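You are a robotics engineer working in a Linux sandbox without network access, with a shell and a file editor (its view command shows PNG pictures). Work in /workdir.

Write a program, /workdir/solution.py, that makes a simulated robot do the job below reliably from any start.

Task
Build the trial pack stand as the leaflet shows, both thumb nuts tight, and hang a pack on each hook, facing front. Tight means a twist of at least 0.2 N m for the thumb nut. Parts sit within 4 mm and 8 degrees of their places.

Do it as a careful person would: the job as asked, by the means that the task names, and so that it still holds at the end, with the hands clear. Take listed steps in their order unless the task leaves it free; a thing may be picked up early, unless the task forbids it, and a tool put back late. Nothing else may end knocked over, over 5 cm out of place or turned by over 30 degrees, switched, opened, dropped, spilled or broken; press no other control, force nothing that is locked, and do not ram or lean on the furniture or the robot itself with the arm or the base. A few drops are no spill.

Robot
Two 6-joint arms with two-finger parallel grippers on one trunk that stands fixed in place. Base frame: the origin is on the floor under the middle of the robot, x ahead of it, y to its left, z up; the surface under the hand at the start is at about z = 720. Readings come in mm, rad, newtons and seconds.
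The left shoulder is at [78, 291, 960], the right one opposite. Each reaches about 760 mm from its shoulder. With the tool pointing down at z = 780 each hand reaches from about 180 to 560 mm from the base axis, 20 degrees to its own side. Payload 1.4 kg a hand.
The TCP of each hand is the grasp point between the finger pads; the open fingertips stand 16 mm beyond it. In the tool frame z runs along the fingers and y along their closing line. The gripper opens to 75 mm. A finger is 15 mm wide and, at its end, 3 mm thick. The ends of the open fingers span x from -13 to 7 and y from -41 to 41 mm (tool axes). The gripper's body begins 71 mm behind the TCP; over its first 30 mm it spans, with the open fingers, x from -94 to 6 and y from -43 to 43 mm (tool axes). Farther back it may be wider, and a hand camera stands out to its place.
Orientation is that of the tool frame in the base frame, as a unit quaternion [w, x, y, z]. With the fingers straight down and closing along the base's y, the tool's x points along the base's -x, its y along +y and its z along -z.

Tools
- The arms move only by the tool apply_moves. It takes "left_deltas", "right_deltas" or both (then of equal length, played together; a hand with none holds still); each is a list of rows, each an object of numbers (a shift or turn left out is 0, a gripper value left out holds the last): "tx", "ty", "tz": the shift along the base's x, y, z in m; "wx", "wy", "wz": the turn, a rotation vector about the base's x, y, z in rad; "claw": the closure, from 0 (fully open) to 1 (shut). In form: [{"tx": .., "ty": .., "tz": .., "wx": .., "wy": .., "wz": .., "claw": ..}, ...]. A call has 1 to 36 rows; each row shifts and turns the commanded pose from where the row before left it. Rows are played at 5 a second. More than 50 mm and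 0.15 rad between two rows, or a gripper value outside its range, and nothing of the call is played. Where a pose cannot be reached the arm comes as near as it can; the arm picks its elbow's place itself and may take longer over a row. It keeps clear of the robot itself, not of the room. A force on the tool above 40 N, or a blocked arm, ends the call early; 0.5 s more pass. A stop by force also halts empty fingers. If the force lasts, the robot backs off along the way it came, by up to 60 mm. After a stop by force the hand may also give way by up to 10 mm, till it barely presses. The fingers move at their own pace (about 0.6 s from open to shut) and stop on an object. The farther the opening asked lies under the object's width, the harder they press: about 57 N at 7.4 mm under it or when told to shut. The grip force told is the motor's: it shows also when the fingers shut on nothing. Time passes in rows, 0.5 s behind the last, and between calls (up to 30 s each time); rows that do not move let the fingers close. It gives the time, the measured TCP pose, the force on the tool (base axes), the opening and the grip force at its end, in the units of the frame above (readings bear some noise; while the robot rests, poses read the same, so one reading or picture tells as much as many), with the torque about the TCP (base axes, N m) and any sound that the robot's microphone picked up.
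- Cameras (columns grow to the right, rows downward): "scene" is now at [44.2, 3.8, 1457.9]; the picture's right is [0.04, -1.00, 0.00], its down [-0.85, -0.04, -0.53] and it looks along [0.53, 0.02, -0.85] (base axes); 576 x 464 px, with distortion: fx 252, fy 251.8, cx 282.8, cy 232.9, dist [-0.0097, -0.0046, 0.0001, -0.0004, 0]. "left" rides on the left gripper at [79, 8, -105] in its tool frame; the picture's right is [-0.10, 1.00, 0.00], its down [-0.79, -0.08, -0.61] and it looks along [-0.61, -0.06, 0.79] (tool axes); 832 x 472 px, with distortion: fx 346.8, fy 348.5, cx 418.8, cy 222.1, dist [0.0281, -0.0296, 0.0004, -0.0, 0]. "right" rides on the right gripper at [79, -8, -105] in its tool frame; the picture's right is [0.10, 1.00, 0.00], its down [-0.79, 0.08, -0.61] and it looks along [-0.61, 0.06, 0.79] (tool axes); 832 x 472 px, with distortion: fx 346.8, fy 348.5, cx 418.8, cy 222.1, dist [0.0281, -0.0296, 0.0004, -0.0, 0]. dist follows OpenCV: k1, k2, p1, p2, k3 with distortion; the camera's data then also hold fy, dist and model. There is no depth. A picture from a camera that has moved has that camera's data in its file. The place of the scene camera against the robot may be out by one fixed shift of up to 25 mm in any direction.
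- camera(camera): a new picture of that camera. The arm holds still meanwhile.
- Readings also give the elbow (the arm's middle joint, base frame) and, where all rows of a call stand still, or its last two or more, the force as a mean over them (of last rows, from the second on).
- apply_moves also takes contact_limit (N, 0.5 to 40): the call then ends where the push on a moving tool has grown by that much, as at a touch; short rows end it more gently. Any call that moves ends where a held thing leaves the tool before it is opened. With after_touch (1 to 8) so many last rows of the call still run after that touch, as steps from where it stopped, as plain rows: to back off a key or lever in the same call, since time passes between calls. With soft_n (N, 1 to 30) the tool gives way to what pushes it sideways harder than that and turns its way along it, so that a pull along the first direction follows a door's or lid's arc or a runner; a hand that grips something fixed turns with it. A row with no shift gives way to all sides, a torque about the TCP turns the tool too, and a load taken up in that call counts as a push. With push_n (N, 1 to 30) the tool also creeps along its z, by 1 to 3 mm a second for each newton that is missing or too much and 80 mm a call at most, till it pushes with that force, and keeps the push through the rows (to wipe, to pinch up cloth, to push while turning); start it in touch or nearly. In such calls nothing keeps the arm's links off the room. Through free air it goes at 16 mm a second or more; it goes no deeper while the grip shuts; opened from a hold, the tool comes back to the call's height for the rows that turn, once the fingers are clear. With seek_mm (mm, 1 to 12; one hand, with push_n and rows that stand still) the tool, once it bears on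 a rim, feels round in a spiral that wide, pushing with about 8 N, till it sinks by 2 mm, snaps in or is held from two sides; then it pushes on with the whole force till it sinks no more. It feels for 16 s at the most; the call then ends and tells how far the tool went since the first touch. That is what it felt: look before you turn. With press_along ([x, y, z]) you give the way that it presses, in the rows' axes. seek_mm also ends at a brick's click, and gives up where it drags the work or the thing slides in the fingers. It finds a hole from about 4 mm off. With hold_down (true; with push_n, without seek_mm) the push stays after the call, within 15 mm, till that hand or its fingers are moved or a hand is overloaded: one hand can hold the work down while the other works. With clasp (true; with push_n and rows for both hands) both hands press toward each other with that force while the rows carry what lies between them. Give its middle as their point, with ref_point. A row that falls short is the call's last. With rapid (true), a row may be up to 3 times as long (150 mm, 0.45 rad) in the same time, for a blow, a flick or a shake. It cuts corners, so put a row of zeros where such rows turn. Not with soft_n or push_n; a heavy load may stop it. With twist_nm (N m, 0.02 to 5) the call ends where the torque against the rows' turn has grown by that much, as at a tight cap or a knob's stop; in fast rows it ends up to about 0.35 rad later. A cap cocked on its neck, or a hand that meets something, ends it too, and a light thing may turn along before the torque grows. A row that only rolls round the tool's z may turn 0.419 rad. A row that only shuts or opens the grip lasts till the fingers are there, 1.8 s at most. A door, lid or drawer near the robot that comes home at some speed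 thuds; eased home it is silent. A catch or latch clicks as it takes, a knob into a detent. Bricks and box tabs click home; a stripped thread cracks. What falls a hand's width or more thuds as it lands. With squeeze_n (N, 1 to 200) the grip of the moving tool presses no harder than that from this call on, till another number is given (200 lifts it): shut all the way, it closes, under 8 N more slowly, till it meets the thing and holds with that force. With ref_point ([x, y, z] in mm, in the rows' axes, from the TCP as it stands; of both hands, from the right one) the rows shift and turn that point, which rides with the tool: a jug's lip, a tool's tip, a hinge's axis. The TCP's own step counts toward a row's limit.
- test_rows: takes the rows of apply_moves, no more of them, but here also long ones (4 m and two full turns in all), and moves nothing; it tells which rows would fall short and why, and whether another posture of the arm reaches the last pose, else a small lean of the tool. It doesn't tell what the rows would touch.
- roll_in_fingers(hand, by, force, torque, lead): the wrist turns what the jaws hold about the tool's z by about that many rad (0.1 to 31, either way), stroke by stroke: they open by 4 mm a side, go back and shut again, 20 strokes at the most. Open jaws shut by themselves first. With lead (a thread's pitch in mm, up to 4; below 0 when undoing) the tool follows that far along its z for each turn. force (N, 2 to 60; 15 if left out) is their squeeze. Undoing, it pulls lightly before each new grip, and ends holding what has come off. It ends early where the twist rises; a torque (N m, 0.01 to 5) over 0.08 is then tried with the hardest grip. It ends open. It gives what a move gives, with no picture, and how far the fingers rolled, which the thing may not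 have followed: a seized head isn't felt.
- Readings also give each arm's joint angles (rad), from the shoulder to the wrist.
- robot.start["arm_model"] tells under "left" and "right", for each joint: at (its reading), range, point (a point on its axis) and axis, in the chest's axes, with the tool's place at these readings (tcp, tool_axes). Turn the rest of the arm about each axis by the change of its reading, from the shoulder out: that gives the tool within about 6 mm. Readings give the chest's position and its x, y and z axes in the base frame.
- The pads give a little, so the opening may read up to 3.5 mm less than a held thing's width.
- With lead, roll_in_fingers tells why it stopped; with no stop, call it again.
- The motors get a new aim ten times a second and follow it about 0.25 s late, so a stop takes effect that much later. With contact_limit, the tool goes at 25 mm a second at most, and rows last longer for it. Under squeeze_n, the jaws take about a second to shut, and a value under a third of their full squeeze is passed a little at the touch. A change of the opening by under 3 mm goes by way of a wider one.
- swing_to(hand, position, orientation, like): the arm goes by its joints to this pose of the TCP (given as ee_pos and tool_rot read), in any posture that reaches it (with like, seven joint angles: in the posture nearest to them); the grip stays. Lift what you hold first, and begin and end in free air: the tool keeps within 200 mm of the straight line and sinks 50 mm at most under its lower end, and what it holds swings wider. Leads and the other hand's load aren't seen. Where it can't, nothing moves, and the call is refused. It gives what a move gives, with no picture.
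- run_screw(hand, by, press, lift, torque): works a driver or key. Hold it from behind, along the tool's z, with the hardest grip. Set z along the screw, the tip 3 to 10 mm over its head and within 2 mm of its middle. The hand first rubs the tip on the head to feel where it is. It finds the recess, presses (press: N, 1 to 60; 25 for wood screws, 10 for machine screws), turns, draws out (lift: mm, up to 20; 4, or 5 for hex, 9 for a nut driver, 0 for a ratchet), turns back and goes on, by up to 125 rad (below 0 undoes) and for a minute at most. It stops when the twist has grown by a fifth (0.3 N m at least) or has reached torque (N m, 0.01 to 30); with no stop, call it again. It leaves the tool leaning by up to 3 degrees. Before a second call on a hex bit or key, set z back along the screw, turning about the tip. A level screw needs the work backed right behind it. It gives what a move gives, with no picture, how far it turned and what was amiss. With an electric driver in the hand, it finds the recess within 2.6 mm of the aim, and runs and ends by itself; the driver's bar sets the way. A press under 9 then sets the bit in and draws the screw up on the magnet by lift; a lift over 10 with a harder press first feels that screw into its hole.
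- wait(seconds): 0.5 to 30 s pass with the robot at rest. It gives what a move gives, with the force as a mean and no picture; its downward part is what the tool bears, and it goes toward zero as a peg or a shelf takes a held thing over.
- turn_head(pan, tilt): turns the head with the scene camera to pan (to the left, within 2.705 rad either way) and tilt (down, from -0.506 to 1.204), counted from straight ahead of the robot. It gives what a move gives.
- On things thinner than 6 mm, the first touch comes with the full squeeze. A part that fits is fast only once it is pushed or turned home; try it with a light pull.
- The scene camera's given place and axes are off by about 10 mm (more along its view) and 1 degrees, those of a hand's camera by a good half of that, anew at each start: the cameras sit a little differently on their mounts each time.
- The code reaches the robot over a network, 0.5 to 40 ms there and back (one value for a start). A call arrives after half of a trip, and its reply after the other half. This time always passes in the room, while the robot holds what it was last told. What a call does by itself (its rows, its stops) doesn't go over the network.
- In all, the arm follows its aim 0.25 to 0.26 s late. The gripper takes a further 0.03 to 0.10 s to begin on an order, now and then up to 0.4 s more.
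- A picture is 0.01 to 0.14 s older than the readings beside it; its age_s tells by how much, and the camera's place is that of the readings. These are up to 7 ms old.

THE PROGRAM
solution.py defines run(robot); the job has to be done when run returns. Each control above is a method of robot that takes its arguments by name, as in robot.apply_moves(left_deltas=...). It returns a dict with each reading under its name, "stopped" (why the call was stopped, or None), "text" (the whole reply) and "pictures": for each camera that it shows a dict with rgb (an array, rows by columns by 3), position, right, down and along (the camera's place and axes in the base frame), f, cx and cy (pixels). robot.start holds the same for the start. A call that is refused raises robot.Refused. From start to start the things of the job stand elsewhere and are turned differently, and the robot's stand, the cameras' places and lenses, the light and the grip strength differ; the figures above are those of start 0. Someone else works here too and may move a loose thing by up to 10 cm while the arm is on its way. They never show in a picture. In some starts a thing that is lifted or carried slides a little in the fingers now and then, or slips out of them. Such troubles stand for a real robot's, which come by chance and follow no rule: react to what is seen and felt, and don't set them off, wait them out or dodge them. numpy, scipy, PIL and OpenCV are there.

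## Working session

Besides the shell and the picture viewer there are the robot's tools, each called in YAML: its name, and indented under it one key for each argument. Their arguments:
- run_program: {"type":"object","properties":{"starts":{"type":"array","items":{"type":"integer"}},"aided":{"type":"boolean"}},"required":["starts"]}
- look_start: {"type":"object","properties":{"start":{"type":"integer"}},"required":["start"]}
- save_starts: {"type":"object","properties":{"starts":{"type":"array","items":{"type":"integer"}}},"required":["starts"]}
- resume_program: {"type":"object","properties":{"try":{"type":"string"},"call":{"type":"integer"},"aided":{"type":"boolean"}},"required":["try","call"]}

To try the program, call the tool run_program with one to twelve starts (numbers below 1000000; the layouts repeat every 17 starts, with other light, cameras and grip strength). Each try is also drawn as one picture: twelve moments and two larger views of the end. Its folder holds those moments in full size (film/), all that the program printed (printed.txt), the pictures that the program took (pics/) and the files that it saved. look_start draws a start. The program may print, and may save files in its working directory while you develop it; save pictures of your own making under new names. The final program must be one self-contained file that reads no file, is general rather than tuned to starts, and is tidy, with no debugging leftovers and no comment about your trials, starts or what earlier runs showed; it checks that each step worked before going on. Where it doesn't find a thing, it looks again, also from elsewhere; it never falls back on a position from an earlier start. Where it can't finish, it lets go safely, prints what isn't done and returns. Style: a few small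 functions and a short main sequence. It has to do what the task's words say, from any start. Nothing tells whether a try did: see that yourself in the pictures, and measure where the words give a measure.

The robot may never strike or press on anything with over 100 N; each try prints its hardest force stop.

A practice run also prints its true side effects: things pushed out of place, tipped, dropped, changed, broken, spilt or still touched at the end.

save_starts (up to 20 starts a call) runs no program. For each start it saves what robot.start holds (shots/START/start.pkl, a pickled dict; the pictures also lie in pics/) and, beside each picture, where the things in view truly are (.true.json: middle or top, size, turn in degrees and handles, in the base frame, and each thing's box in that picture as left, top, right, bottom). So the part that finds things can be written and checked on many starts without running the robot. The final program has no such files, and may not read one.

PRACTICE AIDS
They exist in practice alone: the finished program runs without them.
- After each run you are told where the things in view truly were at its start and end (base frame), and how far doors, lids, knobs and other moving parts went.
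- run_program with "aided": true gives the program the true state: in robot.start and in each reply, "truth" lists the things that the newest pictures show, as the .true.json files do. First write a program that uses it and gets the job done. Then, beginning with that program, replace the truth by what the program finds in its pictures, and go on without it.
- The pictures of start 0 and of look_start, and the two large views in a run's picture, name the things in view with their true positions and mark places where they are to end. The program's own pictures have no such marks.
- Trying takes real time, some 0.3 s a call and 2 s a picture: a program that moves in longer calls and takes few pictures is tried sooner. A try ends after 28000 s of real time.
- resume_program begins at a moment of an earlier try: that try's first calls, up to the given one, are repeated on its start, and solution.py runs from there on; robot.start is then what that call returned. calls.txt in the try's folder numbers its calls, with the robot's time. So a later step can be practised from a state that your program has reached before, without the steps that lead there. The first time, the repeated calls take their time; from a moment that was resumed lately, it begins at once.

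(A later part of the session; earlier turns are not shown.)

```bash
cd /workdir/dev; cat src/h_look.py; for s in 104 105 106 108 114; do echo == $s; tail -16 ../runs/065_start$s/log.txt | grep hook; ls ../runs/065_start$s/ck_* | tail -9 | tr '\n' ' '; done
```

```text
# ---------------------------------------------------------------- looking for things


def alike(rays, sights):
    """A cost for lines of sight that are much like some earlier ones."""
    return sum(4 * np.maximum(0, rays @ sight - 0.6) for sight in sights)


class Eyes(Arms):
    """Takes pictures from where they tell the most, and finds the parts in them."""

    def __init__(self, robot):
        super().__init__(robot)
        self.view = self.scene = None
        self.sure, self.seen, self.missed, self.lost, self.touched = (set() for _ in range(5))
        self.absences, self.mishaps = Counter(), Counter()

    def picture(self, camera):
        self.view = View(self.robot.camera(camera=camera)['pictures'][camera], camera + ' camera' * (camera in SIDE))
        return self.view

    def calibrate(self, hand):
        """Finds how a camera sits on its hand from the outline of the fingers."""
        view = self.picture(hand)
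        self.add(view.camera, Frame(hand, inv(self.reading(hand)) @ view.told), spread(7, 7, 7, 0.6, 0.6, 0.6))
        for ahead in (330, 250, 420, 480, 290):
            for fit, noise in (self.fitted(view, hand) for _ in range(6)):
                if fit and fit.score > 0.78:
                    return self.absorb(hand, view.camera, fit, noise)
            self.travel(hand, aimed_at((ahead, 250 * SIDE[hand], 980), 0, 10))
            view = self.picture(hand)
        raise Setback('the fingers cannot be made out')

    def look(self, hand, only=KINDS):
        """Takes in a picture from a hand and gives the parts that it shows where they were expected."""
        view = self.picture(hand)
        shapes = {name: KINDS[name].shape for name in self.parts if name in only}
        away = {name: norm(apply(self.relative(name, view.camera)[0], shape.middle)) - shape.radius
                for name, shape in shapes.items()}
        scores = self.observe_all(view, [name for name in away if away[name] < 400])
        self.seen = {name for name, score in scores.items() if (score or 0) >= SEEN - 0.1 * self.askew(name)}
        self.missed = {name for name, score in scores.items() if score is not None} - self.seen
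        self.absences.update(name for name in self.missed if scores[name] < 0.3)
        self.sure -= {name for name in self.missed if self.absences[name] > 1}
        for name in self.seen:
            del self.absences[name]
            if scores[name] > GOOD - 0.04 and away[name] < 320:
                self.sure.add(name)
                self.read_face(view, name)
        return self.seen

    def read_face(self, view, name):
        """Notes how far a picture bears out, or belies, which way a part faces."""
        face, pose = KINDS[name].face, self.relative(name, view.camera)[0]
        slant = unit(inv(pose)[:3, 3]) @ face.normal if face else 0
        if abs(slant) < 0.35:
            return
        points = apply(pose @ (EYE if slant > 0 else face.flip), face.points)
        screens = self.screens(view, [name])
        if view.inside(points).all() and not any(shape.hides(back[:3, 3], apply(back, points), grown).any()
                                                 for shape, back, grown in screens):
            brightness = view.lookup(view.image, view.project(points)).mean(1).reshape(2, -1) + 1
            vote = np.sign(slant) * np.clip(np.log(face.ratio(*brightness)), -0.6, 0.6)
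            self.facing[name] = np.clip(self.facing[name] + vote, -1, 1)

    def unread(self, name):
        return bool(KINDS[name].face) and abs(self.facing[name]) < 0.2

    def heed_face(self, name):
        """Turns a part's model round if it has been seen to face the other way."""
        if self.facing[name] < 0:
            self.swap(name, KINDS[name].face.flip)
            self.facing[name] *= -1

    def viewpoints(self, hand, point, dislike, backs=(90, 150, 220), avoid=()):
        """Free poses from which a hand's camera sees a point. dislike rates the lines of sight; avoid lists
        poses that the other hand is going to take."""
        choices = np.array(list(product(range(-165, 180, 15), (-15, 0, 15, 30, 45, 60), backs)))
        tools = np.array([aimed_at(point, *choice) @ shift(0.42 * choice[2] - 35) for choice in choices])
        angles, eyes = self.joints(hand).reading_for(tools), (tools @ self.frames[hand + ' camera'].local)[:, :3, 3]
        costs = dislike(unit(point - eyes)) + choices[:, 2] / 250 + self.whims(len(tools))
        costs += 0.4 * self.strain(hand, tools) + 0.6 * angles[:, 4] ** 4
        costs += norm((angles - self.joints(hand).angles) * JOINT_REACH, axis=1) / 1000
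        bodies, obstacles = self.bodies(hand, 75), self.obstacles(hand)
        later = [(gripper_shape(round(self.openings[OTHER[hand]]) + 20), pose) for pose in avoid]
        others = [self.angles_for(OTHER[hand], pose) for pose in avoid]
        for index in np.argsort(costs)[:np.isfinite(costs).sum()]:
            ray = np.array([eyes[index], point + 28 * unit(eyes[index] - point)])
            hidden = (shape.hides(apply(inv(pose), ray[0]), apply(inv(pose), ray[1:]))[0] for shape, pose in obstacles)
            if not any(hidden) and self.room_at(hand, angles[index], bodies, obstacles + later, others) > 20:
                yield tools[index]

    def peer(self, hand, point, dislike=lambda sights: 2 * abs(sights[:, 2] + 0.8), **options):
        """Looks at a point from the best viewpoint that can be got to. Gives what is seen, or None."""
        for tool in islice(self.viewpoints(hand, np.array(point, float), dislike, **options), 3):
            with suppress(Blocked):
                self.travel(hand, tool, 75)
                return self.look(hand)

    def free_hands(self, point):
        return [hand for hand in sorted(SIDE, key=lambda hand: -SIDE[hand] * point[1]) if not self.held(hand)]

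    def come_close(self, name, sights):
        """Looks at a part from close by and unlike the earlier lines of sight, to which it adds.
        Gives what is seen, or None."""
        shape, pose = KINDS[name].shape, self.pose(name)
        point, face, steepest = apply(pose, shape.middle), pose[:3, 1] * (name in PACKS), -0.94 if name in PACKS else -1
        dislike = lambda rays: (2 * abs(rays[:, 2] + 0.75) - 3 * abs(rays @ face) + alike(rays, sights)
                                + np.where(rays[:, 2] < steepest, np.inf, 0))
        for hand in self.free_hands(point)[::-1 if len(sights) == 2 else 1]:
            self.park(OTHER[hand])
            seen = self.peer(hand, point, dislike, backs=(150, 210) if shape.radius > 100 else (90, 150, 220))
            if seen is not None:
                sights.append(unit(point - self.pose(hand + ' camera')[:3, 3]))
                return seen

    def examine(self, name, sights=()):
        """Looks at a part closely, from several sides if need be. Tells whether it is there."""
        sights = list(sights)
        self.sure.discard(name)
        for attempt in range(3):
            seen = self.come_close(name, sights)
            if seen is None or name in self.sure and not self.unread(name) or name not in seen and attempt:
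                break
        return name in self.sure

    def spot(self, view, name, odds=None):
        """Takes a part to be where a picture shows it best."""
        found = [(0, None)]
        self.forget(name)
        for score, pose in self.candidates(view, name, self.odds(name) if odds is None else odds):
            fit = self.fitted(view, name, self.suppose(name, pose))[0]
            found += [(fit.score * np.sqrt(score), pose)] if fit and fit.score >= SEEN else []
        self.forget(name)
        return len(found) > 1 and self.adopt(view, name, max(found, key=lambda entry: entry[0])[1])

    def searches(self, name, odds, head_turn):
        """Pictures to search in: from the head, and from the hands wherever the odds are best and nobody has looked."""
        for turn_ in range(12):
            if turn_ == head_turn:
                self.park(*SIDE)
                views = [self.picture('scene')] * (0 if name in HOOKS else 2)
            else:
                point = GRID.reshape(-1, 3)[cv2.GaussianBlur(odds, (0, 0), 6).argmax()]
                odds = odds * (1 - 0.7 * around(point, 70))
                hand = self.free_hands(point)[0]
                self.park(OTHER[hand])
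                views = [] if self.peer(hand, point, backs=(150, 200, 250)) is None else [self.view]
            for view in views:
                odds = odds * np.where(self.in_sight(view, name), 0.25, 1)
                yield view

    def confirm(self, name, odds):
        """Looks from three sides at where a part seems to be, and fits it to all the pictures at once."""
        sights, views = [], []
        for count in range(3):
            if self.come_close(name, sights) is not None:
                views.append(self.keep(self.view, f'view {count}'))
        if not views or not self.resolve(name, views, odds):
            return False
        for view in views:
            self.read_face(view, name)
        self.sure.add(name)
        return True

    def locate(self, name):
        """Finds a part that is not where it was thought to be, or has not been seen yet."""
        known, shape = name in self.parts, KINDS[name].shape
        odds = self.odds(name, self.pose(name)[:3, 3] if known else None)
        self.forget(name)
        self.sure.discard(name)
        self.fallen |= {name} & self.touched - set(TRAYS)
        for view in self.searches(name, odds, head_turn=int(known)):
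            if self.resolve(name, [view], odds) if name in self.fallen else self.spot(view, name, odds):
                there = around(apply(self.pose(name), shape.middle), 25 + shape.radius / 2)
                if self.examine(name) if name in TRAYS else self.confirm(name, 1.0 * (there > 0.1)):
                    return self.lost.discard(name)
                odds = odds * (1 - 0.999 * (there > 0.7))
                self.forget(name)
        raise Setback(f'the {name} cannot be found')

    def find(self, name):
        """Makes sure that a part has been seen from close by."""
        if name in self.lost or name not in self.parts or name not in self.sure and not self.examine(name):
            self.locate(name)
        if self.unread(name):
            self.examine(name)
        self.heed_face(name)

    def survey(self):
        """Finds the parts from the head, then checks them, and with them the arms, from the hands."""
        for hand in SIDE:
            self.calibrate(hand)
        self.park(*SIDE)
        self.read(self.robot.turn_head(pan=0.0, tilt=1.05))
        self.scene = self.picture('scene')
        self.put('scene', None, self.scene.told, spread(14, 14, 16, 1, 1, 1))
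        self.spot(self.scene, 'base')
        if self.spot(self.scene, 'holder'):
            self.fill_holder()
        self.map_room(self.scene)
        for name in ['bar'] + NUTS + PACKS:
            self.spot(self.scene, name)
        for hand, yaw in product(SIDE, (20, 60)):
            self.park(OTHER[hand])
            sight = apply(rz(-yaw * SIDE[hand]), (0.65, 0, -0.75))
            self.peer(hand, self.pose('base')[:3, 3] if 'base' in self.parts else (450, 0, TABLE),
                      lambda rays: -8 * rays @ sight, backs=(150, 210))
        self.map_room(self.scene)

    def take_stock(self):
        """Has every part seen from close by, and gives each hand the nut on its own side."""
        self.find('holder')
        if POSTS[0] not in self.frames:
            self.fill_holder()
        for name in ['base'] + POSTS + HOOKS + ['bar'] + NUTS + PACKS:
            self.find(name)
        self.map_room(self.scene)
        if self.pose(NUTS[0])[1, 3] < self.pose(NUTS[1])[1, 3]:
            for table in (self.frames, self.slots, self.facing):
                table[NUTS[0]], table[NUTS[1]] = table[NUTS[1]], table[NUTS[0]]

    def fill_holder(self):
        for name, seat in IN_HOLDER.items():
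            self.place(name, 'holder', self.pose('holder') @ seat, spread(1.5, 0.7, 0.4, 1, 1, 2))


== 104
1731s #962 make_room third hook
  first hook   on bar        [409.6  99.1 868.6] -95.3 tilt 1.6 True
  second hook  on bar        [402.6  26.5 868.4] -95.6 tilt 1.1 True
  third hook   on table      [463.1 -30.  729.2] 35.7 tilt 173.7 False
../runs/065_start104/ck_0833.pkl ../runs/065_start104/ck_0854.pkl ../runs/065_start104/ck_0908.pkl ../runs/065_start104/ck_0916.pkl ../runs/065_start104/ck_0926.pkl ../runs/065_start104/ck_0936.pkl ../runs/065_start104/ck_0946.pkl ../runs/065_start104/ck_0951.pkl ../runs/065_start104/ck_0962.pkl == 105
  second hook  on holder     [ 415.9 -325.3  755.7] -72.3 tilt 0.6 True
  third hook   on holder     [ 431.8 -374.9  755.7] -72.5 tilt 0.6 True
../runs/065_start105/ck_0678.pkl ../runs/065_start105/ck_0718.pkl ../runs/065_start105/ck_0788.pkl ../runs/065_start105/ck_0822.pkl ../runs/065_start105/ck_0848.pkl ../runs/065_start105/ck_0905.pkl ../runs/065_start105/ck_0971.pkl ../runs/065_start105/ck_1047.pkl ../runs/065_start105/ck_1108.pkl == 106
1553s #849 make_room first hook
  first hook   on table      [461.8  61.1 731.5] 39.7 tilt 177.7 False
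  second hook  on holder     [ 348.8 -173.8  756. ] -113.7 tilt 0.8 True
  third hook   on holder     [ 327.8 -221.8  756.2] -113.6 tilt 0.9 True
../runs/065_start106/ck_0773.pkl ../runs/065_start106/ck_0793.pkl ../runs/065_start106/ck_0816.pkl ../runs/065_start106/ck_0832.pkl ../runs/065_start106/ck_0837.pkl ../runs/065_start106/ck_0840.pkl ../runs/065_start106/ck_0843.pkl ../runs/065_start106/ck_0846.pkl ../runs/065_start106/ck_0849.pkl == 108
  first hook   on bar        [417.1 110.8 869.1] -95.7 tilt 1.1 True
  second hook  on bar        [409.4  36.9 869.1] -95.8 tilt 1.1 True
  third hook   on table      [521.6 -63.7 726.6] -108.8 tilt 89.7 False
../runs/065_start108/ck_0794.pkl ../runs/065_start108/ck_0815.pkl ../runs/065_start108/ck_0845.pkl ../runs/065_start108/ck_0861.pkl ../runs/065_start108/ck_0869.pkl ../runs/065_start108/ck_0880.pkl ../runs/065_start108/ck_0898.pkl ../runs/065_start108/ck_0909.pkl ../runs/065_start108/ck_0922.pkl == 114
  first hook   on table      [ 685.1 -151.7  728.6] 34.9 tilt 92.1 False
  second hook  on holder     [ 439.  -171.7  755.3] -102.9 tilt 0.6 True
  third hook   on holder     [ 427.5 -222.6  755.5] -102.9 tilt 0.7 True
../runs/065_start114/ck_0751.pkl ../runs/065_start114/ck_0775.pkl ../runs/065_start114/ck_0796.pkl ../runs/065_start114/ck_0821.pkl ../runs/065_start114/ck_0846.pkl ../runs/065_start114/ck_0879.pkl ../runs/065_start114/ck_0918.pkl ../runs/065_start114/ck_0926.pkl ../runs/065_start114/ck_0960.pkl 
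```

```bash
cd /workdir/dev; ./lg 065_start114 'checkpoint first hook' 170 | head -120
```

```text
==== checkpoint first hook call 751
#751 fit first hook
#751 keep_track
#751 fetch first hook
#751 plan first hook [-0.1 -0.2 32. ] 
#751 grasp first hook right grip(p40 w12.6 b15)
#751 travel right [ 467.1 -176.6 823.5] 
 #755 right basb:63 holh:80 sech:75 firh:88 rigp:71 sup57
 #759 right basb:61 holh:76 sech:67 firh:86 rigp:65 sup50
#770 check_load right
 #771 right basb:69 holh:86 rigp:61 firh:85 sech:66 sup57
#771 plan first hook [-0.1 -0.2 32. ] 
#771 present right
#771 travel right [449.6 142.6 934.2]
STAGED DROP first hook [ 487.9 -124.9 968.6]
 !! travel the arm was stopped: the held thing left the tool
==== checkpoint setback call 775
#775 recover
#775 check_load right
 !! check_load the first hook has slipped out of the hand
==== checkpoint first hook call 775
#775 fit first hook
#775 examine base
#775 travel right [ 135.2 -506.7 1000. ]
#777 travel left [348.1 121.7 876.6] 
 #780 left basb:85 holh:91 barb:83 lefp:64 grep:90 firn:85 orap:- sup78
 ray az -35 el -52 d 278
#780 keep_track
#780 locate first hook
#780 travel left [ 135.2 506.7 1000. ]
#782 travel right [ 438.4 -141.6 857.6] 
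 #785 right basb:88 holh:78 sech:66 rigp:88 sup89
 ray az 48 el -53 d 286
 RESOLVE first hook 1 True 0.033 [ 685.7 -158.3 728.9] [10. 0.8 -0.3]
#785 travel right [ 589.9 -184. 844.8] 
 #788 right firh:51
 ray az 18 el -37 d 275
#788 travel right [ 639.2 -204.9 789.6] 
 #791 right holh:89 firh:41 basb:66 sup53
 ray az 48 el -23 d 218
#791 travel right [ 135.2 -506.7 1000. ]
#793 travel left [588.6 11.5 842.3] 
 #796 left holh:80 firh:41 sech:71 thih:76
 ray az -62 el -23 d 358
 RESOLVE first hook 3 True 0.066 [ 687.9 -156. 729. ] [9.3 3.6 0.1]
 TRUE first hook [456.0, -118.0, 756.0] -103.0 49 err [231.9 -38. -27. ] 136.4
#796 clear_stand
#796 keep_track
#796 fetch first hook
#796 plan first hook [-0. -0.1 32. ] 
 !! plan there is no way to take the first hook to its place
==== checkpoint setback call 796
#796 recover
#796 make_room first hook
==== checkpoint first hook call 796
#796 fit first hook
#796 examine base
#796 travel left [341.4 71.9 876.5] 
 #799 left basb:85 holh:80 grep:87 orap:82 blup:85 rigp:77 barb:81 sech:80 secn:72 sup78
 ray az 11 el -51 d 270
#799 keep_track
#799 examine first hook
#799 travel left [ 135.2 506.7 1000. ]
#801 travel right [ 533.6 -197.3 890.8] 
 #804 right holh:71 firh:51
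 ray az 17 el -38 d 354
#804 travel right [ 588.7 -155.8 845.1] 
 #807 right firh:36
 ray az 3 el -37 d 282
#807 locate first hook
#807 travel right [ 569.1 -154.3 835.9] 
 #810 right holh:-
 ray az -13 el -37 d 276
 RESOLVE first hook 1 True 0.033 [ 697.4 -177.1 752.8] [-9.8 2. 0.6]
#810 travel right [ 537.7 -177.1 914.6] 
 #813 right firh:48
 ray az 2 el -38 d 354
#813 travel right [ 589.6 -241.1 838.5] 
 #816 right firh:39 holh:84
 ray az 32 el -23 d 282
#816 travel right [ 135.2 -506.7 1000. ]
#818 travel left [600.1 -8. 868.2] 
 #821 left holh:76 firh:32 sech:68 thih:77
 ray az -62 el -22 d 353
 RESOLVE first hook 3 True 0.064 [ 687.4 -158.9 728.2] [10. -0.2 -0.4]
 TRUE first hook [456.0, -118.0, 756.0] -103.0 49 err [231.4 -40.9 -27.8] -40.5
#821 clear_stand
#821 keep_track
#821 fetch first hook
#821 plan first hook [-0. -0.1 32. ] 
 !! plan there is no way to take the first hook to its place
==== checkpoint setback call 821
#821 recover
#821 make_room first hook
==== checkpoint first hook call 821
#821 fit first hook
#821 examine base
#821 travel left [358.5 135.5 876.4] 
 #824 left basb:85 holh:78 barb:78 lefp:66 firn:75 rigp:59 sup73
 ray az -49 el -53 d 279
#824 keep_track
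#824 examine first hook
#824 travel left [ 135.2 506.7 1000. ]
#826 travel right [ 533.1 -200.2 890. ] 
 #829 right firh:53 holh:76
 ray az 17 el -37 d 357
#829 travel right [ 640.5 -204.8 789.4] 
 #832 right basb:75 holh:82 firh:35 sup60
 ray az 49 el -23 d 216
#832 locate first hook
#832 travel right [ 522.4 -148.1 868.7] 
 #835 right holh:83
 ray az -13 el -37 d 330
 RESOLVE first hook 1 True 0.040 [ 704.7 -180.3 749. ] [-9.7 1.8 1.3]
#835 travel right [ 641.3 -197.3 810.7] 
 #838 right firh:35
 ray az 16 el -23 d 219
#838 travel right [ 608.9 -206. 864.9] 
 #841 right firh:42
 ray az 18 el -37 d 274
```

View /workdir/runs/065_start114/film.png

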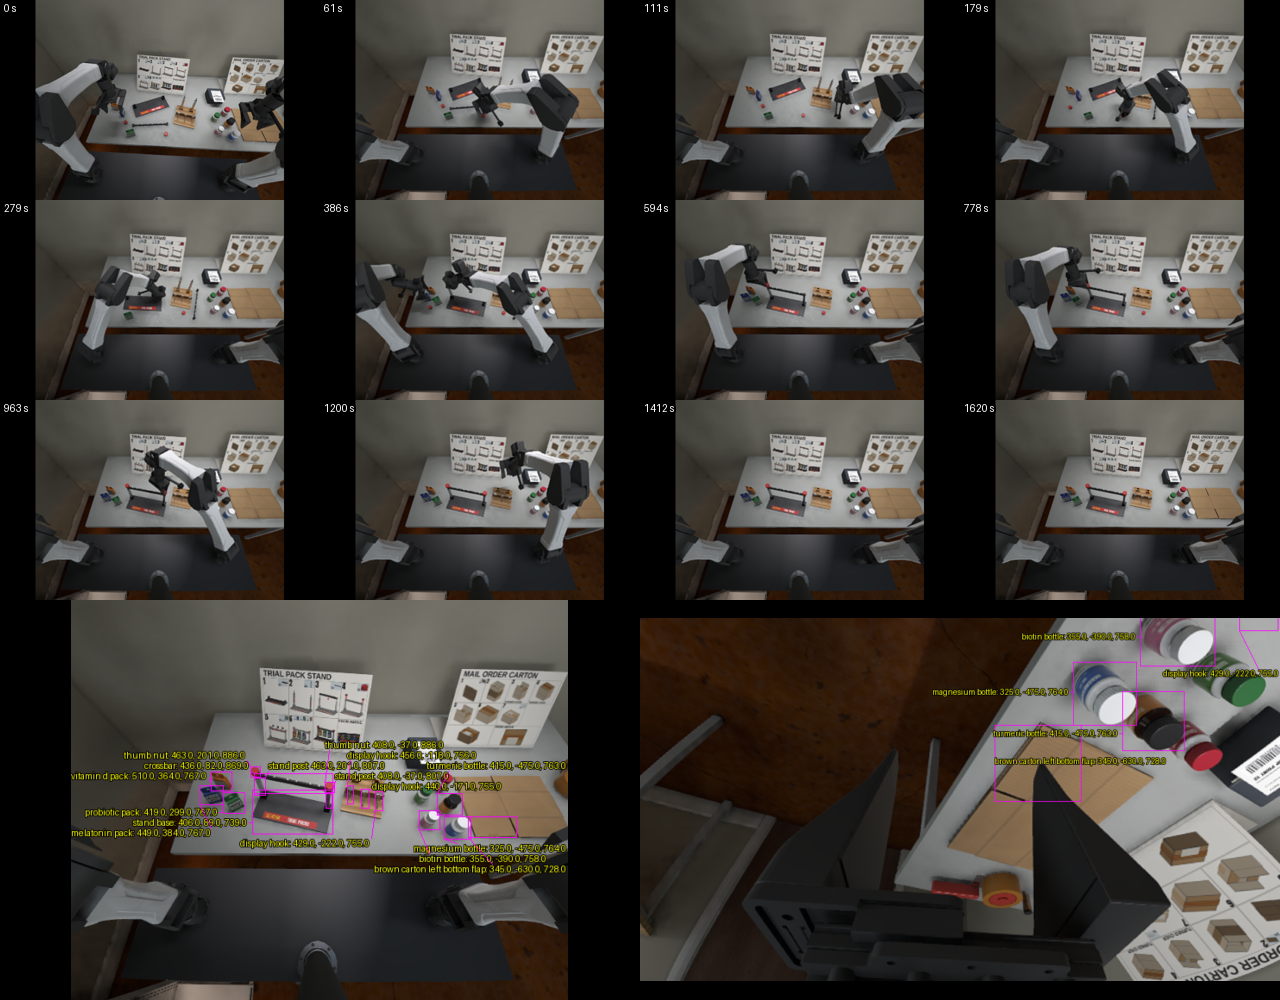

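```bash
cd /workdir/dev; cat ovs.py; python3 ovs.py 065_start114 785 788 791 796; cat src/f_sight.py
```

```text
import sys,cv2,numpy as np,glob
R=glob.glob(f'/workdir/runs/{sys.argv[1]}*')[0]
ims=[]
for a in sys.argv[2:]:
    p=a.split(':');im=cv2.imread(f'{R}/ov_{int(p[0]):04d}.jpg')
    if len(p)>1:
        x,y,s=map(float,p[1].split(','));w,h=416/s,354/s;x0=int(np.clip(x-w/2,0,832-w));y0=int(np.clip(y-h/2,0,472-h))
        im=cv2.resize(im[y0:y0+int(h),x0:x0+int(w)],(416,354),interpolation=cv2.INTER_CUBIC)
    else: im=cv2.resize(im,(624,354),interpolation=cv2.INTER_AREA)
    cv2.putText(im,p[0],(3,14),0,.5,(0,255,255),1);ims.append(im)
rows=[[]]
for im in ims:
    if sum(i.shape[1] for i in rows[-1])+im.shape[1]>1250: rows.append([])
    rows[-1].append(im)
W=max(sum(i.shape[1] for i in r) for r in rows)
cv2.imwrite('/tmp/a.png',np.vstack([np.pad(np.hstack(r),((0,0),(0,W-sum(i.shape[1] for i in r)),(0,0))) for r in rows]))
# ---------------------------------------------------------------- seeing the table

CELL = 5.0
GRID = np.stack(np.meshgrid(np.arange(150, 900, CELL), np.arange(-650, 650, CELL), [TABLE], indexing='ij'), -1)[:, :, 0]
SEEN, GOOD, BORNE_OUT = 0.48, 0.62, 0.025
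TRAYS = {'base': PLATE, 'holder': 10.0}
SHIFTED, JOSTLED = spread(3, 3, 0.3, 0.2, 0.2, 3), spread(1.5, 1.5, 1.5, 2, 2, 2)

Trial = namedtuple('Trial', 'support view pose belief')


def opened(mask, cells):
    return cv2.morphologyEx(mask.astype(np.uint8), cv2.MORPH_OPEN, np.ones((cells, cells), np.uint8))


def depth_in(mask):
    """For each cell of a map how far it lies inside a mask."""
    return CELL * np.minimum(100, cv2.distanceTransform(mask.astype(np.uint8), cv2.DIST_L2, 5))


def around(point, radius):
    """A map that falls off from one at a point."""
    return np.exp(-((GRID[..., :2] - point[:2]) ** 2).sum(2) / radius ** 2)


def cells(points):
    indices = ((points[..., :2] - GRID[0, 0, :2]) / CELL).round().astype(np.int32)
    return np.clip(indices, 0, np.array(GRID.shape[:2]) - 1)


def on_map(layer, points):
    return layer[tuple(np.moveaxis(cells(points), -1, 0))]


def distinct(found, twin):
    """The best of some scored poses, without those that are much like a better one or its twin."""
    best = []
    for score, pose in sorted(found, key=lambda entry: -entry[0])[:400]:
        if len(best) < 8 and all(norm(untwist(inv(other) @ pose @ turn_) * [1, 1, 1, 40, 40, 40]) > 14
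                                 for _, other in best for turn_ in (EYE, twin)):
            best.append((score, pose))
    return best


class World(Belief):
    """The arms, the cameras and the parts as they are believed to be, and the room left between them."""

    def __init__(self):
        super().__init__()
        self.add('table', Frame(None, shift(0, 0, TABLE)), spread(0, 0, 1, 0, 0, 0))
        self.parts, self.openings, self.fallen, self.facing = [], {}, set(HOOKS), dict.fromkeys(KINDS, 0.0)
        self.room = self.floor = self.inland = np.full(GRID.shape[:2], 100.0)

    def place(self, name, parent, pose, cov, about=None):
        self.put(name, parent, pose, cov, about)
        self.parts = [part for part in KINDS if part in self.parts or part == name]

    def forget(self, name):
        self.parts = [part for part in self.parts if part != name]

    def askew(self, name):
        """Whether a part lies where it fell, and so maybe against a ground on which it hardly shows."""
        return name in self.fallen and self.frames[name].parent == 'table'

    def family(self, name):
        """A part and all that rides on it."""
        return [name] + [kin for part in self.parts if self.frames[part].parent == name for kin in self.family(part)]

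    def hands_in(self, view):
        return [(gripper_shape(round(opening), view.camera != hand + ' camera'), self.pose(hand), 1.0)
                for hand, opening in self.openings.items()]

    def keep(self, view, label):
        """Notes where the camera and the hands were for a picture, so that it can be used after they have moved."""
        self.put(label, None, self.pose(view.camera), spread(0.8, 0.8, 0.8, 0.25, 0.25, 0.25))
        view.hands, view.camera = self.hands_in(view), label
        return view

    def screens(self, view, skip):
        """What can stand between a camera and a part."""
        eye = self.pose(view.camera)
        things = [(KINDS[name].shape, self.pose(name), -0.2) for name in self.parts if name not in skip]
        things += view.hands or self.hands_in(view)
        return [(shape, inv(pose) @ eye, grown) for shape, pose, grown in things + [(DECK, EYE, -6.0)]]

    def model(self, name):
        return fingers_shape(round(self.openings[name], 1)) if name in SIDE else KINDS[name].shape

    def fitted(self, view, name, within=None):
        """The best fit of a part, or of a hand's fingers, and the noise that the picture's blur gives it."""
        shape, (expected, cov) = self.model(name), self.relative(name, view.camera)
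        points = apply(expected, shape.points)
        middle = np.average(shape.points, 0, (view.inside(points) + 1e-6) / (points ** 2).sum(1)) * (name not in SIDE)
        ray = middle - inv(expected)[:3, 3]
        blur = (0.7 if view.camera == 'scene' else 0.35) * norm(ray) / view.focal[0]
        noise = spread(*[blur] * 3, *[0.1 + blur / min(shape.radius, 80) / DEG] * 3)
        noise[:3, :3] += np.outer(ray, ray) / 300 ** 2
        noise = adjoint(shift(*middle)) @ noise @ adjoint(shift(*middle)).T
        screens = [] if name in SIDE else self.screens(view, [name])
        fit = best_fit(view, shape, expected, noise + (cov if within is None else within), screens)
        if fit and (fit.surprise > 30 or name != 'base' and self.painted(view, shape, fit.pose, screens) < 0.5):
            fit.score = 0.0
        if fit and name == 'base':
            fit.score = min(fit.score, 1.7 * fit.support[0])
        return fit, noise

    def observe(self, view, name, within=None):
        """Takes in a good fit. Gives its score, or None if the thing is not in view. If the fit is poor,
        it tries whether the part has shifted a little or the hand is not quite where it was thought to be."""
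        fit, noise = self.fitted(view, name, within)
        if fit and fit.score < GOOD and within is None and name in self.parts:
            before = self.cov.copy()
            self.loosen(name, SHIFTED if self.frames[name].parent == 'table' else JOSTLED)
            self.loosen(self.frames[view.camera].parent or view.camera, spread(2, 2, 2, 0.4, 0.4, 0.4))
            wider = self.fitted(view, name)[0]
            if wider and wider.score > max(SEEN + 0.05, fit.score + 0.12):
                fit = wider
            else:
                self.cov = before
        if fit and fit.score >= SEEN - 0.1 * self.askew(name):
            self.absorb(name, view.camera, fit, noise * (1 + (max(0, 0.72 - fit.score) / 0.07) ** 2))
        return fit and fit.score

    def observe_all(self, view, names):
        """Observes parts, the plainest first; if they do not agree with that one, it begins with another."""
        extent = {name: KINDS[name].shape.lengths[view.visible(KINDS[name].shape, self.relative(name, view.camera)[0],
                                                               self.screens(view, [name]))[0]].sum() for name in names}
        names = sorted((name for name in names if extent[name] > 25), key=lambda name: -extent[name])
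        before, trials = (self.frames, self.cov), [(-1, {}, self.frames, self.cov)]
        for lead in names[:3]:
            self.frames, self.cov = deepcopy(before)
            scores = {name: self.observe(view, name) for name in sorted(names, key=lambda name: name != lead)}
            merit = np.mean([0.6 if score is None else score for score in scores.values()])
            trials.append((merit, scores, self.frames, self.cov))
            if merit > GOOD:
                break
        _, scores, self.frames, self.cov = max(trials, key=lambda trial: trial[0])
        return scores

    def suppose(self, name, pose):
        """Puts a part at a pose that a search gave, and tells how far that may be out."""
        self.place(name, 'table', pose, spread(80, 80, 0.35, 0.2, 0.2, 30))
        self.facing[name] = 0.0
        return spread(3, 3, 3, 1.5, 1.5, 5 if KINDS[name].shape.radius < 70 else 2.5)

    def adopt(self, view, name, pose):
        """Takes a part to lie about at a pose if the picture bears that out."""
        if (self.observe(view, name, self.suppose(name, pose)) or 0) < SEEN:
            self.forget(name)
        return name in self.parts

    @staticmethod
    def painted(view, shape, pose, screens):
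        """The share of a shape's lit spots that have their colour if it is at this pose in the camera's frame."""
        spots = view.visible(shape, pose, screens)[1]
        pixels = view.project(apply(pose, shape.spots[spots]))
        votes = view.lookup(view.colours(glare=True), pixels)[np.arange(len(spots)), shape.colours[spots]]
        lit = (shape.colours[spots] < COLOURS.index('dark')) & (view.lookup(view.image, pixels).max(1) > 32)
        return (votes[lit].sum() + 1) / (lit.sum() + 1)

    def silhouettes(self, view, screens, margin):
        mask = np.zeros(view.size[::-1], np.uint8)
        for shape, back, _ in screens:
            for solid in shape.hulls:
                points = apply(inv(back), solid)
                if (points[:, 2] > 20).sum() > 2:
                    outline = cv2.convexHull(view.project(points[points[:, 2] > 20]).round().astype(np.int32))
                    cv2.fillConvexPoly(mask, outline, 1)
        return cv2.dilate(mask, np.ones((2 * margin + 1,) * 2, np.uint8)) > 0

    def trays(self, name):
        """The flat parts on which a part may lie."""
        return [part for part in self.parts if part in TRAYS and name not in TRAYS]

    def explained(self, view, name):
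        """Where a picture shows other things than a part; of the trays only the edges and the print count."""
        mask = self.silhouettes(view, self.screens(view, self.family(name) + self.trays(name)), 1).astype(np.uint8)
        for part in self.trays(name):
            shape, pose = KINDS[part].shape, self.relative(part, view.camera)[0]
            edges, spots = view.visible(shape, pose, [])
            printed = spots[shape.colours[spots] == COLOURS.index('red')]
            for points, reach in ((shape.points[edges], 3.3), (shape.spots[printed], 13)):
                for point in apply(pose, points):
                    radius = round(reach * view.focal[0] / point[2])
                    cv2.circle(mask, view.project(point).round().astype(int), radius, 1, -1)
        return mask > 0

    def in_range(self, view):
        """A map of the places that are near enough for a camera to make out a part."""
        return (norm(GRID - self.pose(view.camera)[:3, 3], axis=2) < 400) | (view.camera == 'scene')

    def in_sight(self, view, name):
        """A map of the places at which a picture would show a part."""
        points = apply(inv(self.pose(view.camera)), GRID)
        hidden = view.lookup(self.explained(view, name), view.project(points))
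        return self.in_range(view) & view.inside(points) & ~hidden

    def odds(self, name, last=None):
        """A map of how likely a part is to lie at each place, given where it was last."""
        odds = (self.inland > -40) & (GRID[..., 0] > 170) & (GRID[..., 0] < 720) & (GRID[..., 1] > -450)
        if name in HOOKS + POSTS:
            odds &= (depth_in(1 - opened(self.floor == 0, 9)) > 20) | (GRID[..., 0] < 290)
        return odds * (1.0 if last is None else 0.1 + 0.9 * around(last, 150))

    def rests(self, name):
        """How a part may lie: upright at first, later also toppled; upside down or wedged only after a fall."""
        kind = KINDS[name]
        if name not in self.frames:
            return kind.rests[:1]
        return kind.rests + kind.wedged if name in self.fallen else [rest for rest in kind.rests if rest[2, 2] > -0.5]

    def grounds(self, view, name, odds):
        """The places on the table and the trays at which to look for a part, and the picture's colours.
        For a part that has fallen the trays count as pale, like the table."""
        places, colours = GRID[(odds > 0) & self.in_range(view)], view.colours().copy()
        for part in self.trays(name):
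            tray, back = KINDS[part].shape, inv(self.pose(part))
            on_it = (np.abs(apply(back, places)[:, :2]) < tray.high[:2]).all(1)
            places = places + np.outer(on_it, [0, 0, TRAYS[part]])
            if name in self.fallen:
                outline = self.silhouettes(view, [(tray, back @ self.pose(view.camera), 0)], 4)
                colours[..., COLOURS.index('pale')] |= outline
        return places, colours

    def candidates(self, view, name, odds):
        """Poses at which the picture seems to show a part, each with a score, best first. No one way of lying
        crowds out the others."""
        kind, back, screens = KINDS[name], inv(self.pose(view.camera)), self.explained(view, name)
        places, colours = self.grounds(view, name, odds)
        hints = colours[..., COLOURS.index(kind.colour)] if kind.colour else np.abs(view.edges(1.5)) > 0.4
        hints = cv2.dilate((hints & ~screens).astype(np.uint8), np.ones((7, 7), np.uint8)) > 0
        found, rests, twin = [], self.rests(name), kind.twins[len(kind.twins) // 2]
        for rest in rests:
            middles = apply(back, places[:, None] + apply(rest, kind.shape.middle) * [[1], [1.8]])
            likely = places[(view.inside(middles) & view.lookup(hints, view.project(middles))).any(1)]
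            tiles, scored = (likely[:, :2] // 100) @ [1, 100], []
            for tile in np.unique(tiles):
                scored += search_tile(view, back, kind.shape, likely[tiles == tile], rest, screens, colours)
            best = distinct([(score * on_map(odds, pose[:3, 3]) ** 0.15, pose) for score, pose in scored], twin)
            found += [(score * 0.88 ** (rank * (len(rests) > 1)), pose) for rank, (score, pose) in enumerate(best)]
        return distinct(found, twin)

    def weigh(self, name, pose, views, masks):
        """Fits a part to several pictures, beginning at a pose. Gives, for each picture, by how many its edge points
        are found rather than missing, as a share of all. Where a mask shows other things, none counts as found."""
        shape, fallen = KINDS[name].shape, name in self.fallen
        tilt = min(12, 2 + 300 / shape.radius) if fallen else 0.3
        middle = shift(*apply(pose, shape.middle))
        self.place(name, 'table', pose, spread(5, 5, 4 if fallen else 0.5, tilt, tilt, 6), middle)
        for view in views:
            fit, noise = self.fitted(view, name)
            if fit and fit.score > 0.3:
                self.absorb(name, view.camera, fit, noise)
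        support = np.zeros(len(views))
        for index, (view, mask) in enumerate(zip(views, masks)):
            fit = self.fitted(view, name, spread(0.3, 0.3, 0.3, 0.2, 0.2, 0.2))[0]
            if fit and fit.score:
                votes = np.where(view.lookup(mask, fit.pixels), np.minimum(0, fit.matches - 0.35), fit.matches - 0.35)
                support[index] = votes @ fit.weights / len(shape.points)
        return support

    def trials(self, name, views, odds):
        """Ways in which a part may lie, the one that several pictures bear out best first."""
        masks, before, trials = [self.explained(view, name) for view in views], (self.frames, self.cov), []
        flips = KINDS[name].flips if name in self.fallen else [EYE]
        guesses = [(view, pose) for view in views for _, pose in self.candidates(view, name, odds)[:5]]

        def try_out(first, pose):
            self.frames, self.cov = deepcopy(before)
            order = np.roll(np.arange(len(views)), -views.index(first))
            support = self.weigh(name, pose, [views[index] for index in order], [masks[index] for index in order])
            trials.append(Trial(support.sum() - support.max() / 2, first, self.pose(name), (self.frames, self.cov)))
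            trials.sort(key=lambda trial: -trial.support)
        for guess in guesses:
            try_out(*guess)
        for trial, flip in product(trials[:3], flips):
            try_out(trial.view, trial.pose @ flip)
        self.frames, self.cov = before
        return trials

    def resolve(self, name, views, odds):
        """Takes a part to lie as several pictures together bear out best. Tells whether they do."""
        self.forget(name)
        trials = self.trials(name, views, odds)
        if not trials or trials[0].support < BORNE_OUT:
            self.forget(name)
            return False
        self.frames, self.cov = trials[0].belief
        self.loosen(name, JOSTLED if name in self.fallen else SHIFTED)
        self.facing[name] = 0.0
        return True

    def map_room(self, view):
        """Maps how far each place is from the table's edge and from things that are not parts."""
        pixels = view.project(apply(inv(self.pose(view.camera)), GRID))
        light = np.log(cv2.GaussianBlur(view.image.mean(2), (0, 0), 0.8) + 20)
        slope = np.hypot(*np.gradient(light))
        pale = view.colours()[..., COLOURS.index('pale')]
        plain = pale & (slope < max(0.022, 4 * np.median(slope[pale])))
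        own = self.silhouettes(view, self.screens(view, [])[:len(self.parts)], 7)
        free = opened(view.lookup(plain | own, pixels), 5)
        labels = cv2.connectedComponents(free, connectivity=4)[1]
        ahead = (norm(GRID[..., :2] - [380, 0], axis=2) < 300) & (free > 0)
        free = (labels == np.bincount(labels[ahead]).argmax()).astype(np.uint8)
        table = cv2.fillConvexPoly(np.zeros_like(free), cv2.convexHull(cv2.findNonZero(free)), 1)
        clutter = opened(1 - opened(depth_in(table) * (1 - free) < 25, 9), 8) * (GRID[..., 0] > 260)
        self.inland = depth_in(table) - depth_in(1 - table)
        self.floor = depth_in(free)
        self.room = depth_in(1 - clutter) - depth_in(clutter)
```

View /tmp/a.png

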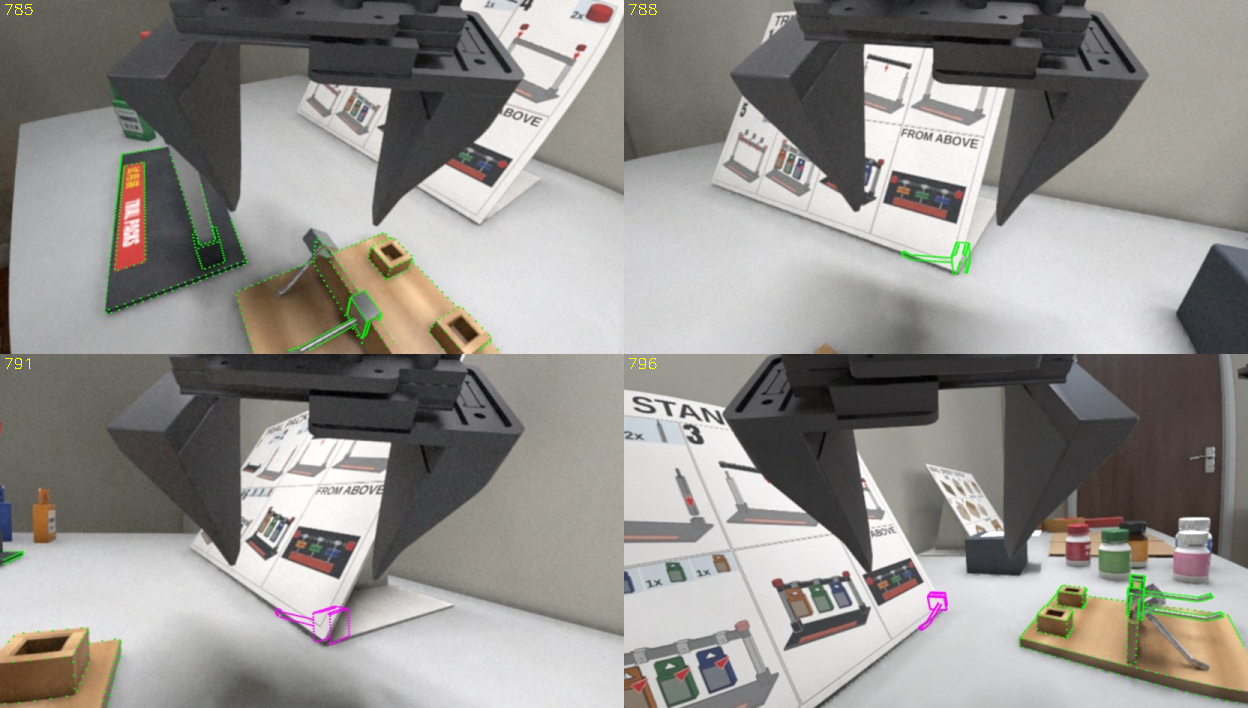

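```bash
cd /workdir/runs; for d in */; do if [ -f $d/log.txt ]; then grep -H "has slipped out" $d/log.txt | head -3 | sed 's/log.txt://' | tr '\n' ' '; s=$(grep -c "STAGED" $d/log.txt); if grep -q "has slipped out" $d/log.txt; then echo " staged=$s"; fi; fi; done | cut -c1-260; grep -l "held thing left" */printed.txt | tr '\n' ' '; ls | wc -l
```

```text
012_start2//  !! check_load the green pack has slipped out of the hand 012_start2//    raise Setback(f'the {name} has slipped out of the hand') 012_start2//<run_path>.Setback: the green pack has slipped out of the hand  staged=0
048_start7//  !! check_load the bar has slipped out of the hand  staged=0
051_start35//  !! check_load the left post has slipped out of the hand  staged=0
051_start36//  !! check_load the right post has slipped out of the hand  staged=0
051_start37//  !! check_load the bar has slipped out of the hand  staged=0
051_start42//  !! check_load the left post has slipped out of the hand 051_start42//  !! check_load the first nut has slipped out of the hand  staged=0
051_start46//  !! check_load the left post has slipped out of the hand  staged=0
051_start50//  !! check_load the left post has slipped out of the hand 051_start50//  !! check_load the second nut has slipped out of the hand  staged=0
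060_start83//  !! check_load the bar has slipped out of the hand  staged=0
060_start86//  !! check_load the left post has slipped out of the hand  staged=0
065_start104//  !! check_load the third hook has slipped out of the hand  staged=1
065_start105//  !! check_load the first nut has slipped out of the hand 065_start105//  !! check_load the first hook has slipped out of the hand  staged=1
065_start106//  !! check_load the bar has slipped out of the hand 065_start106//  !! check_load the blue pack has slipped out of the hand 065_start106//  !! check_load the first hook has slipped out of the hand  staged=2
065_start108//  !! check_load the third hook has slipped out of the hand  staged=1
065_start109//  !! check_load the first hook has slipped out of the hand  staged=2
065_start110//  !! check_load the first hook has slipped out of the hand  staged=2
065_start114//  !! check_load the first hook has slipped out of the hand  staged=1
065_start115//  !! check_load the first hook has slipped out of the hand  staged=2
048_start7/printed.txt 060_start83/printed.txt 060_start86/printed.txt 061_start100/printed.txt 065_start104/printed.txt 065_start105/printed.txt 065_start106/printed.txt 065_start108/printed.txt 065_start109/printed.txt 065_start110/printed.txt 065_start114/printed.txt 065_start115/printed.txt 159
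```

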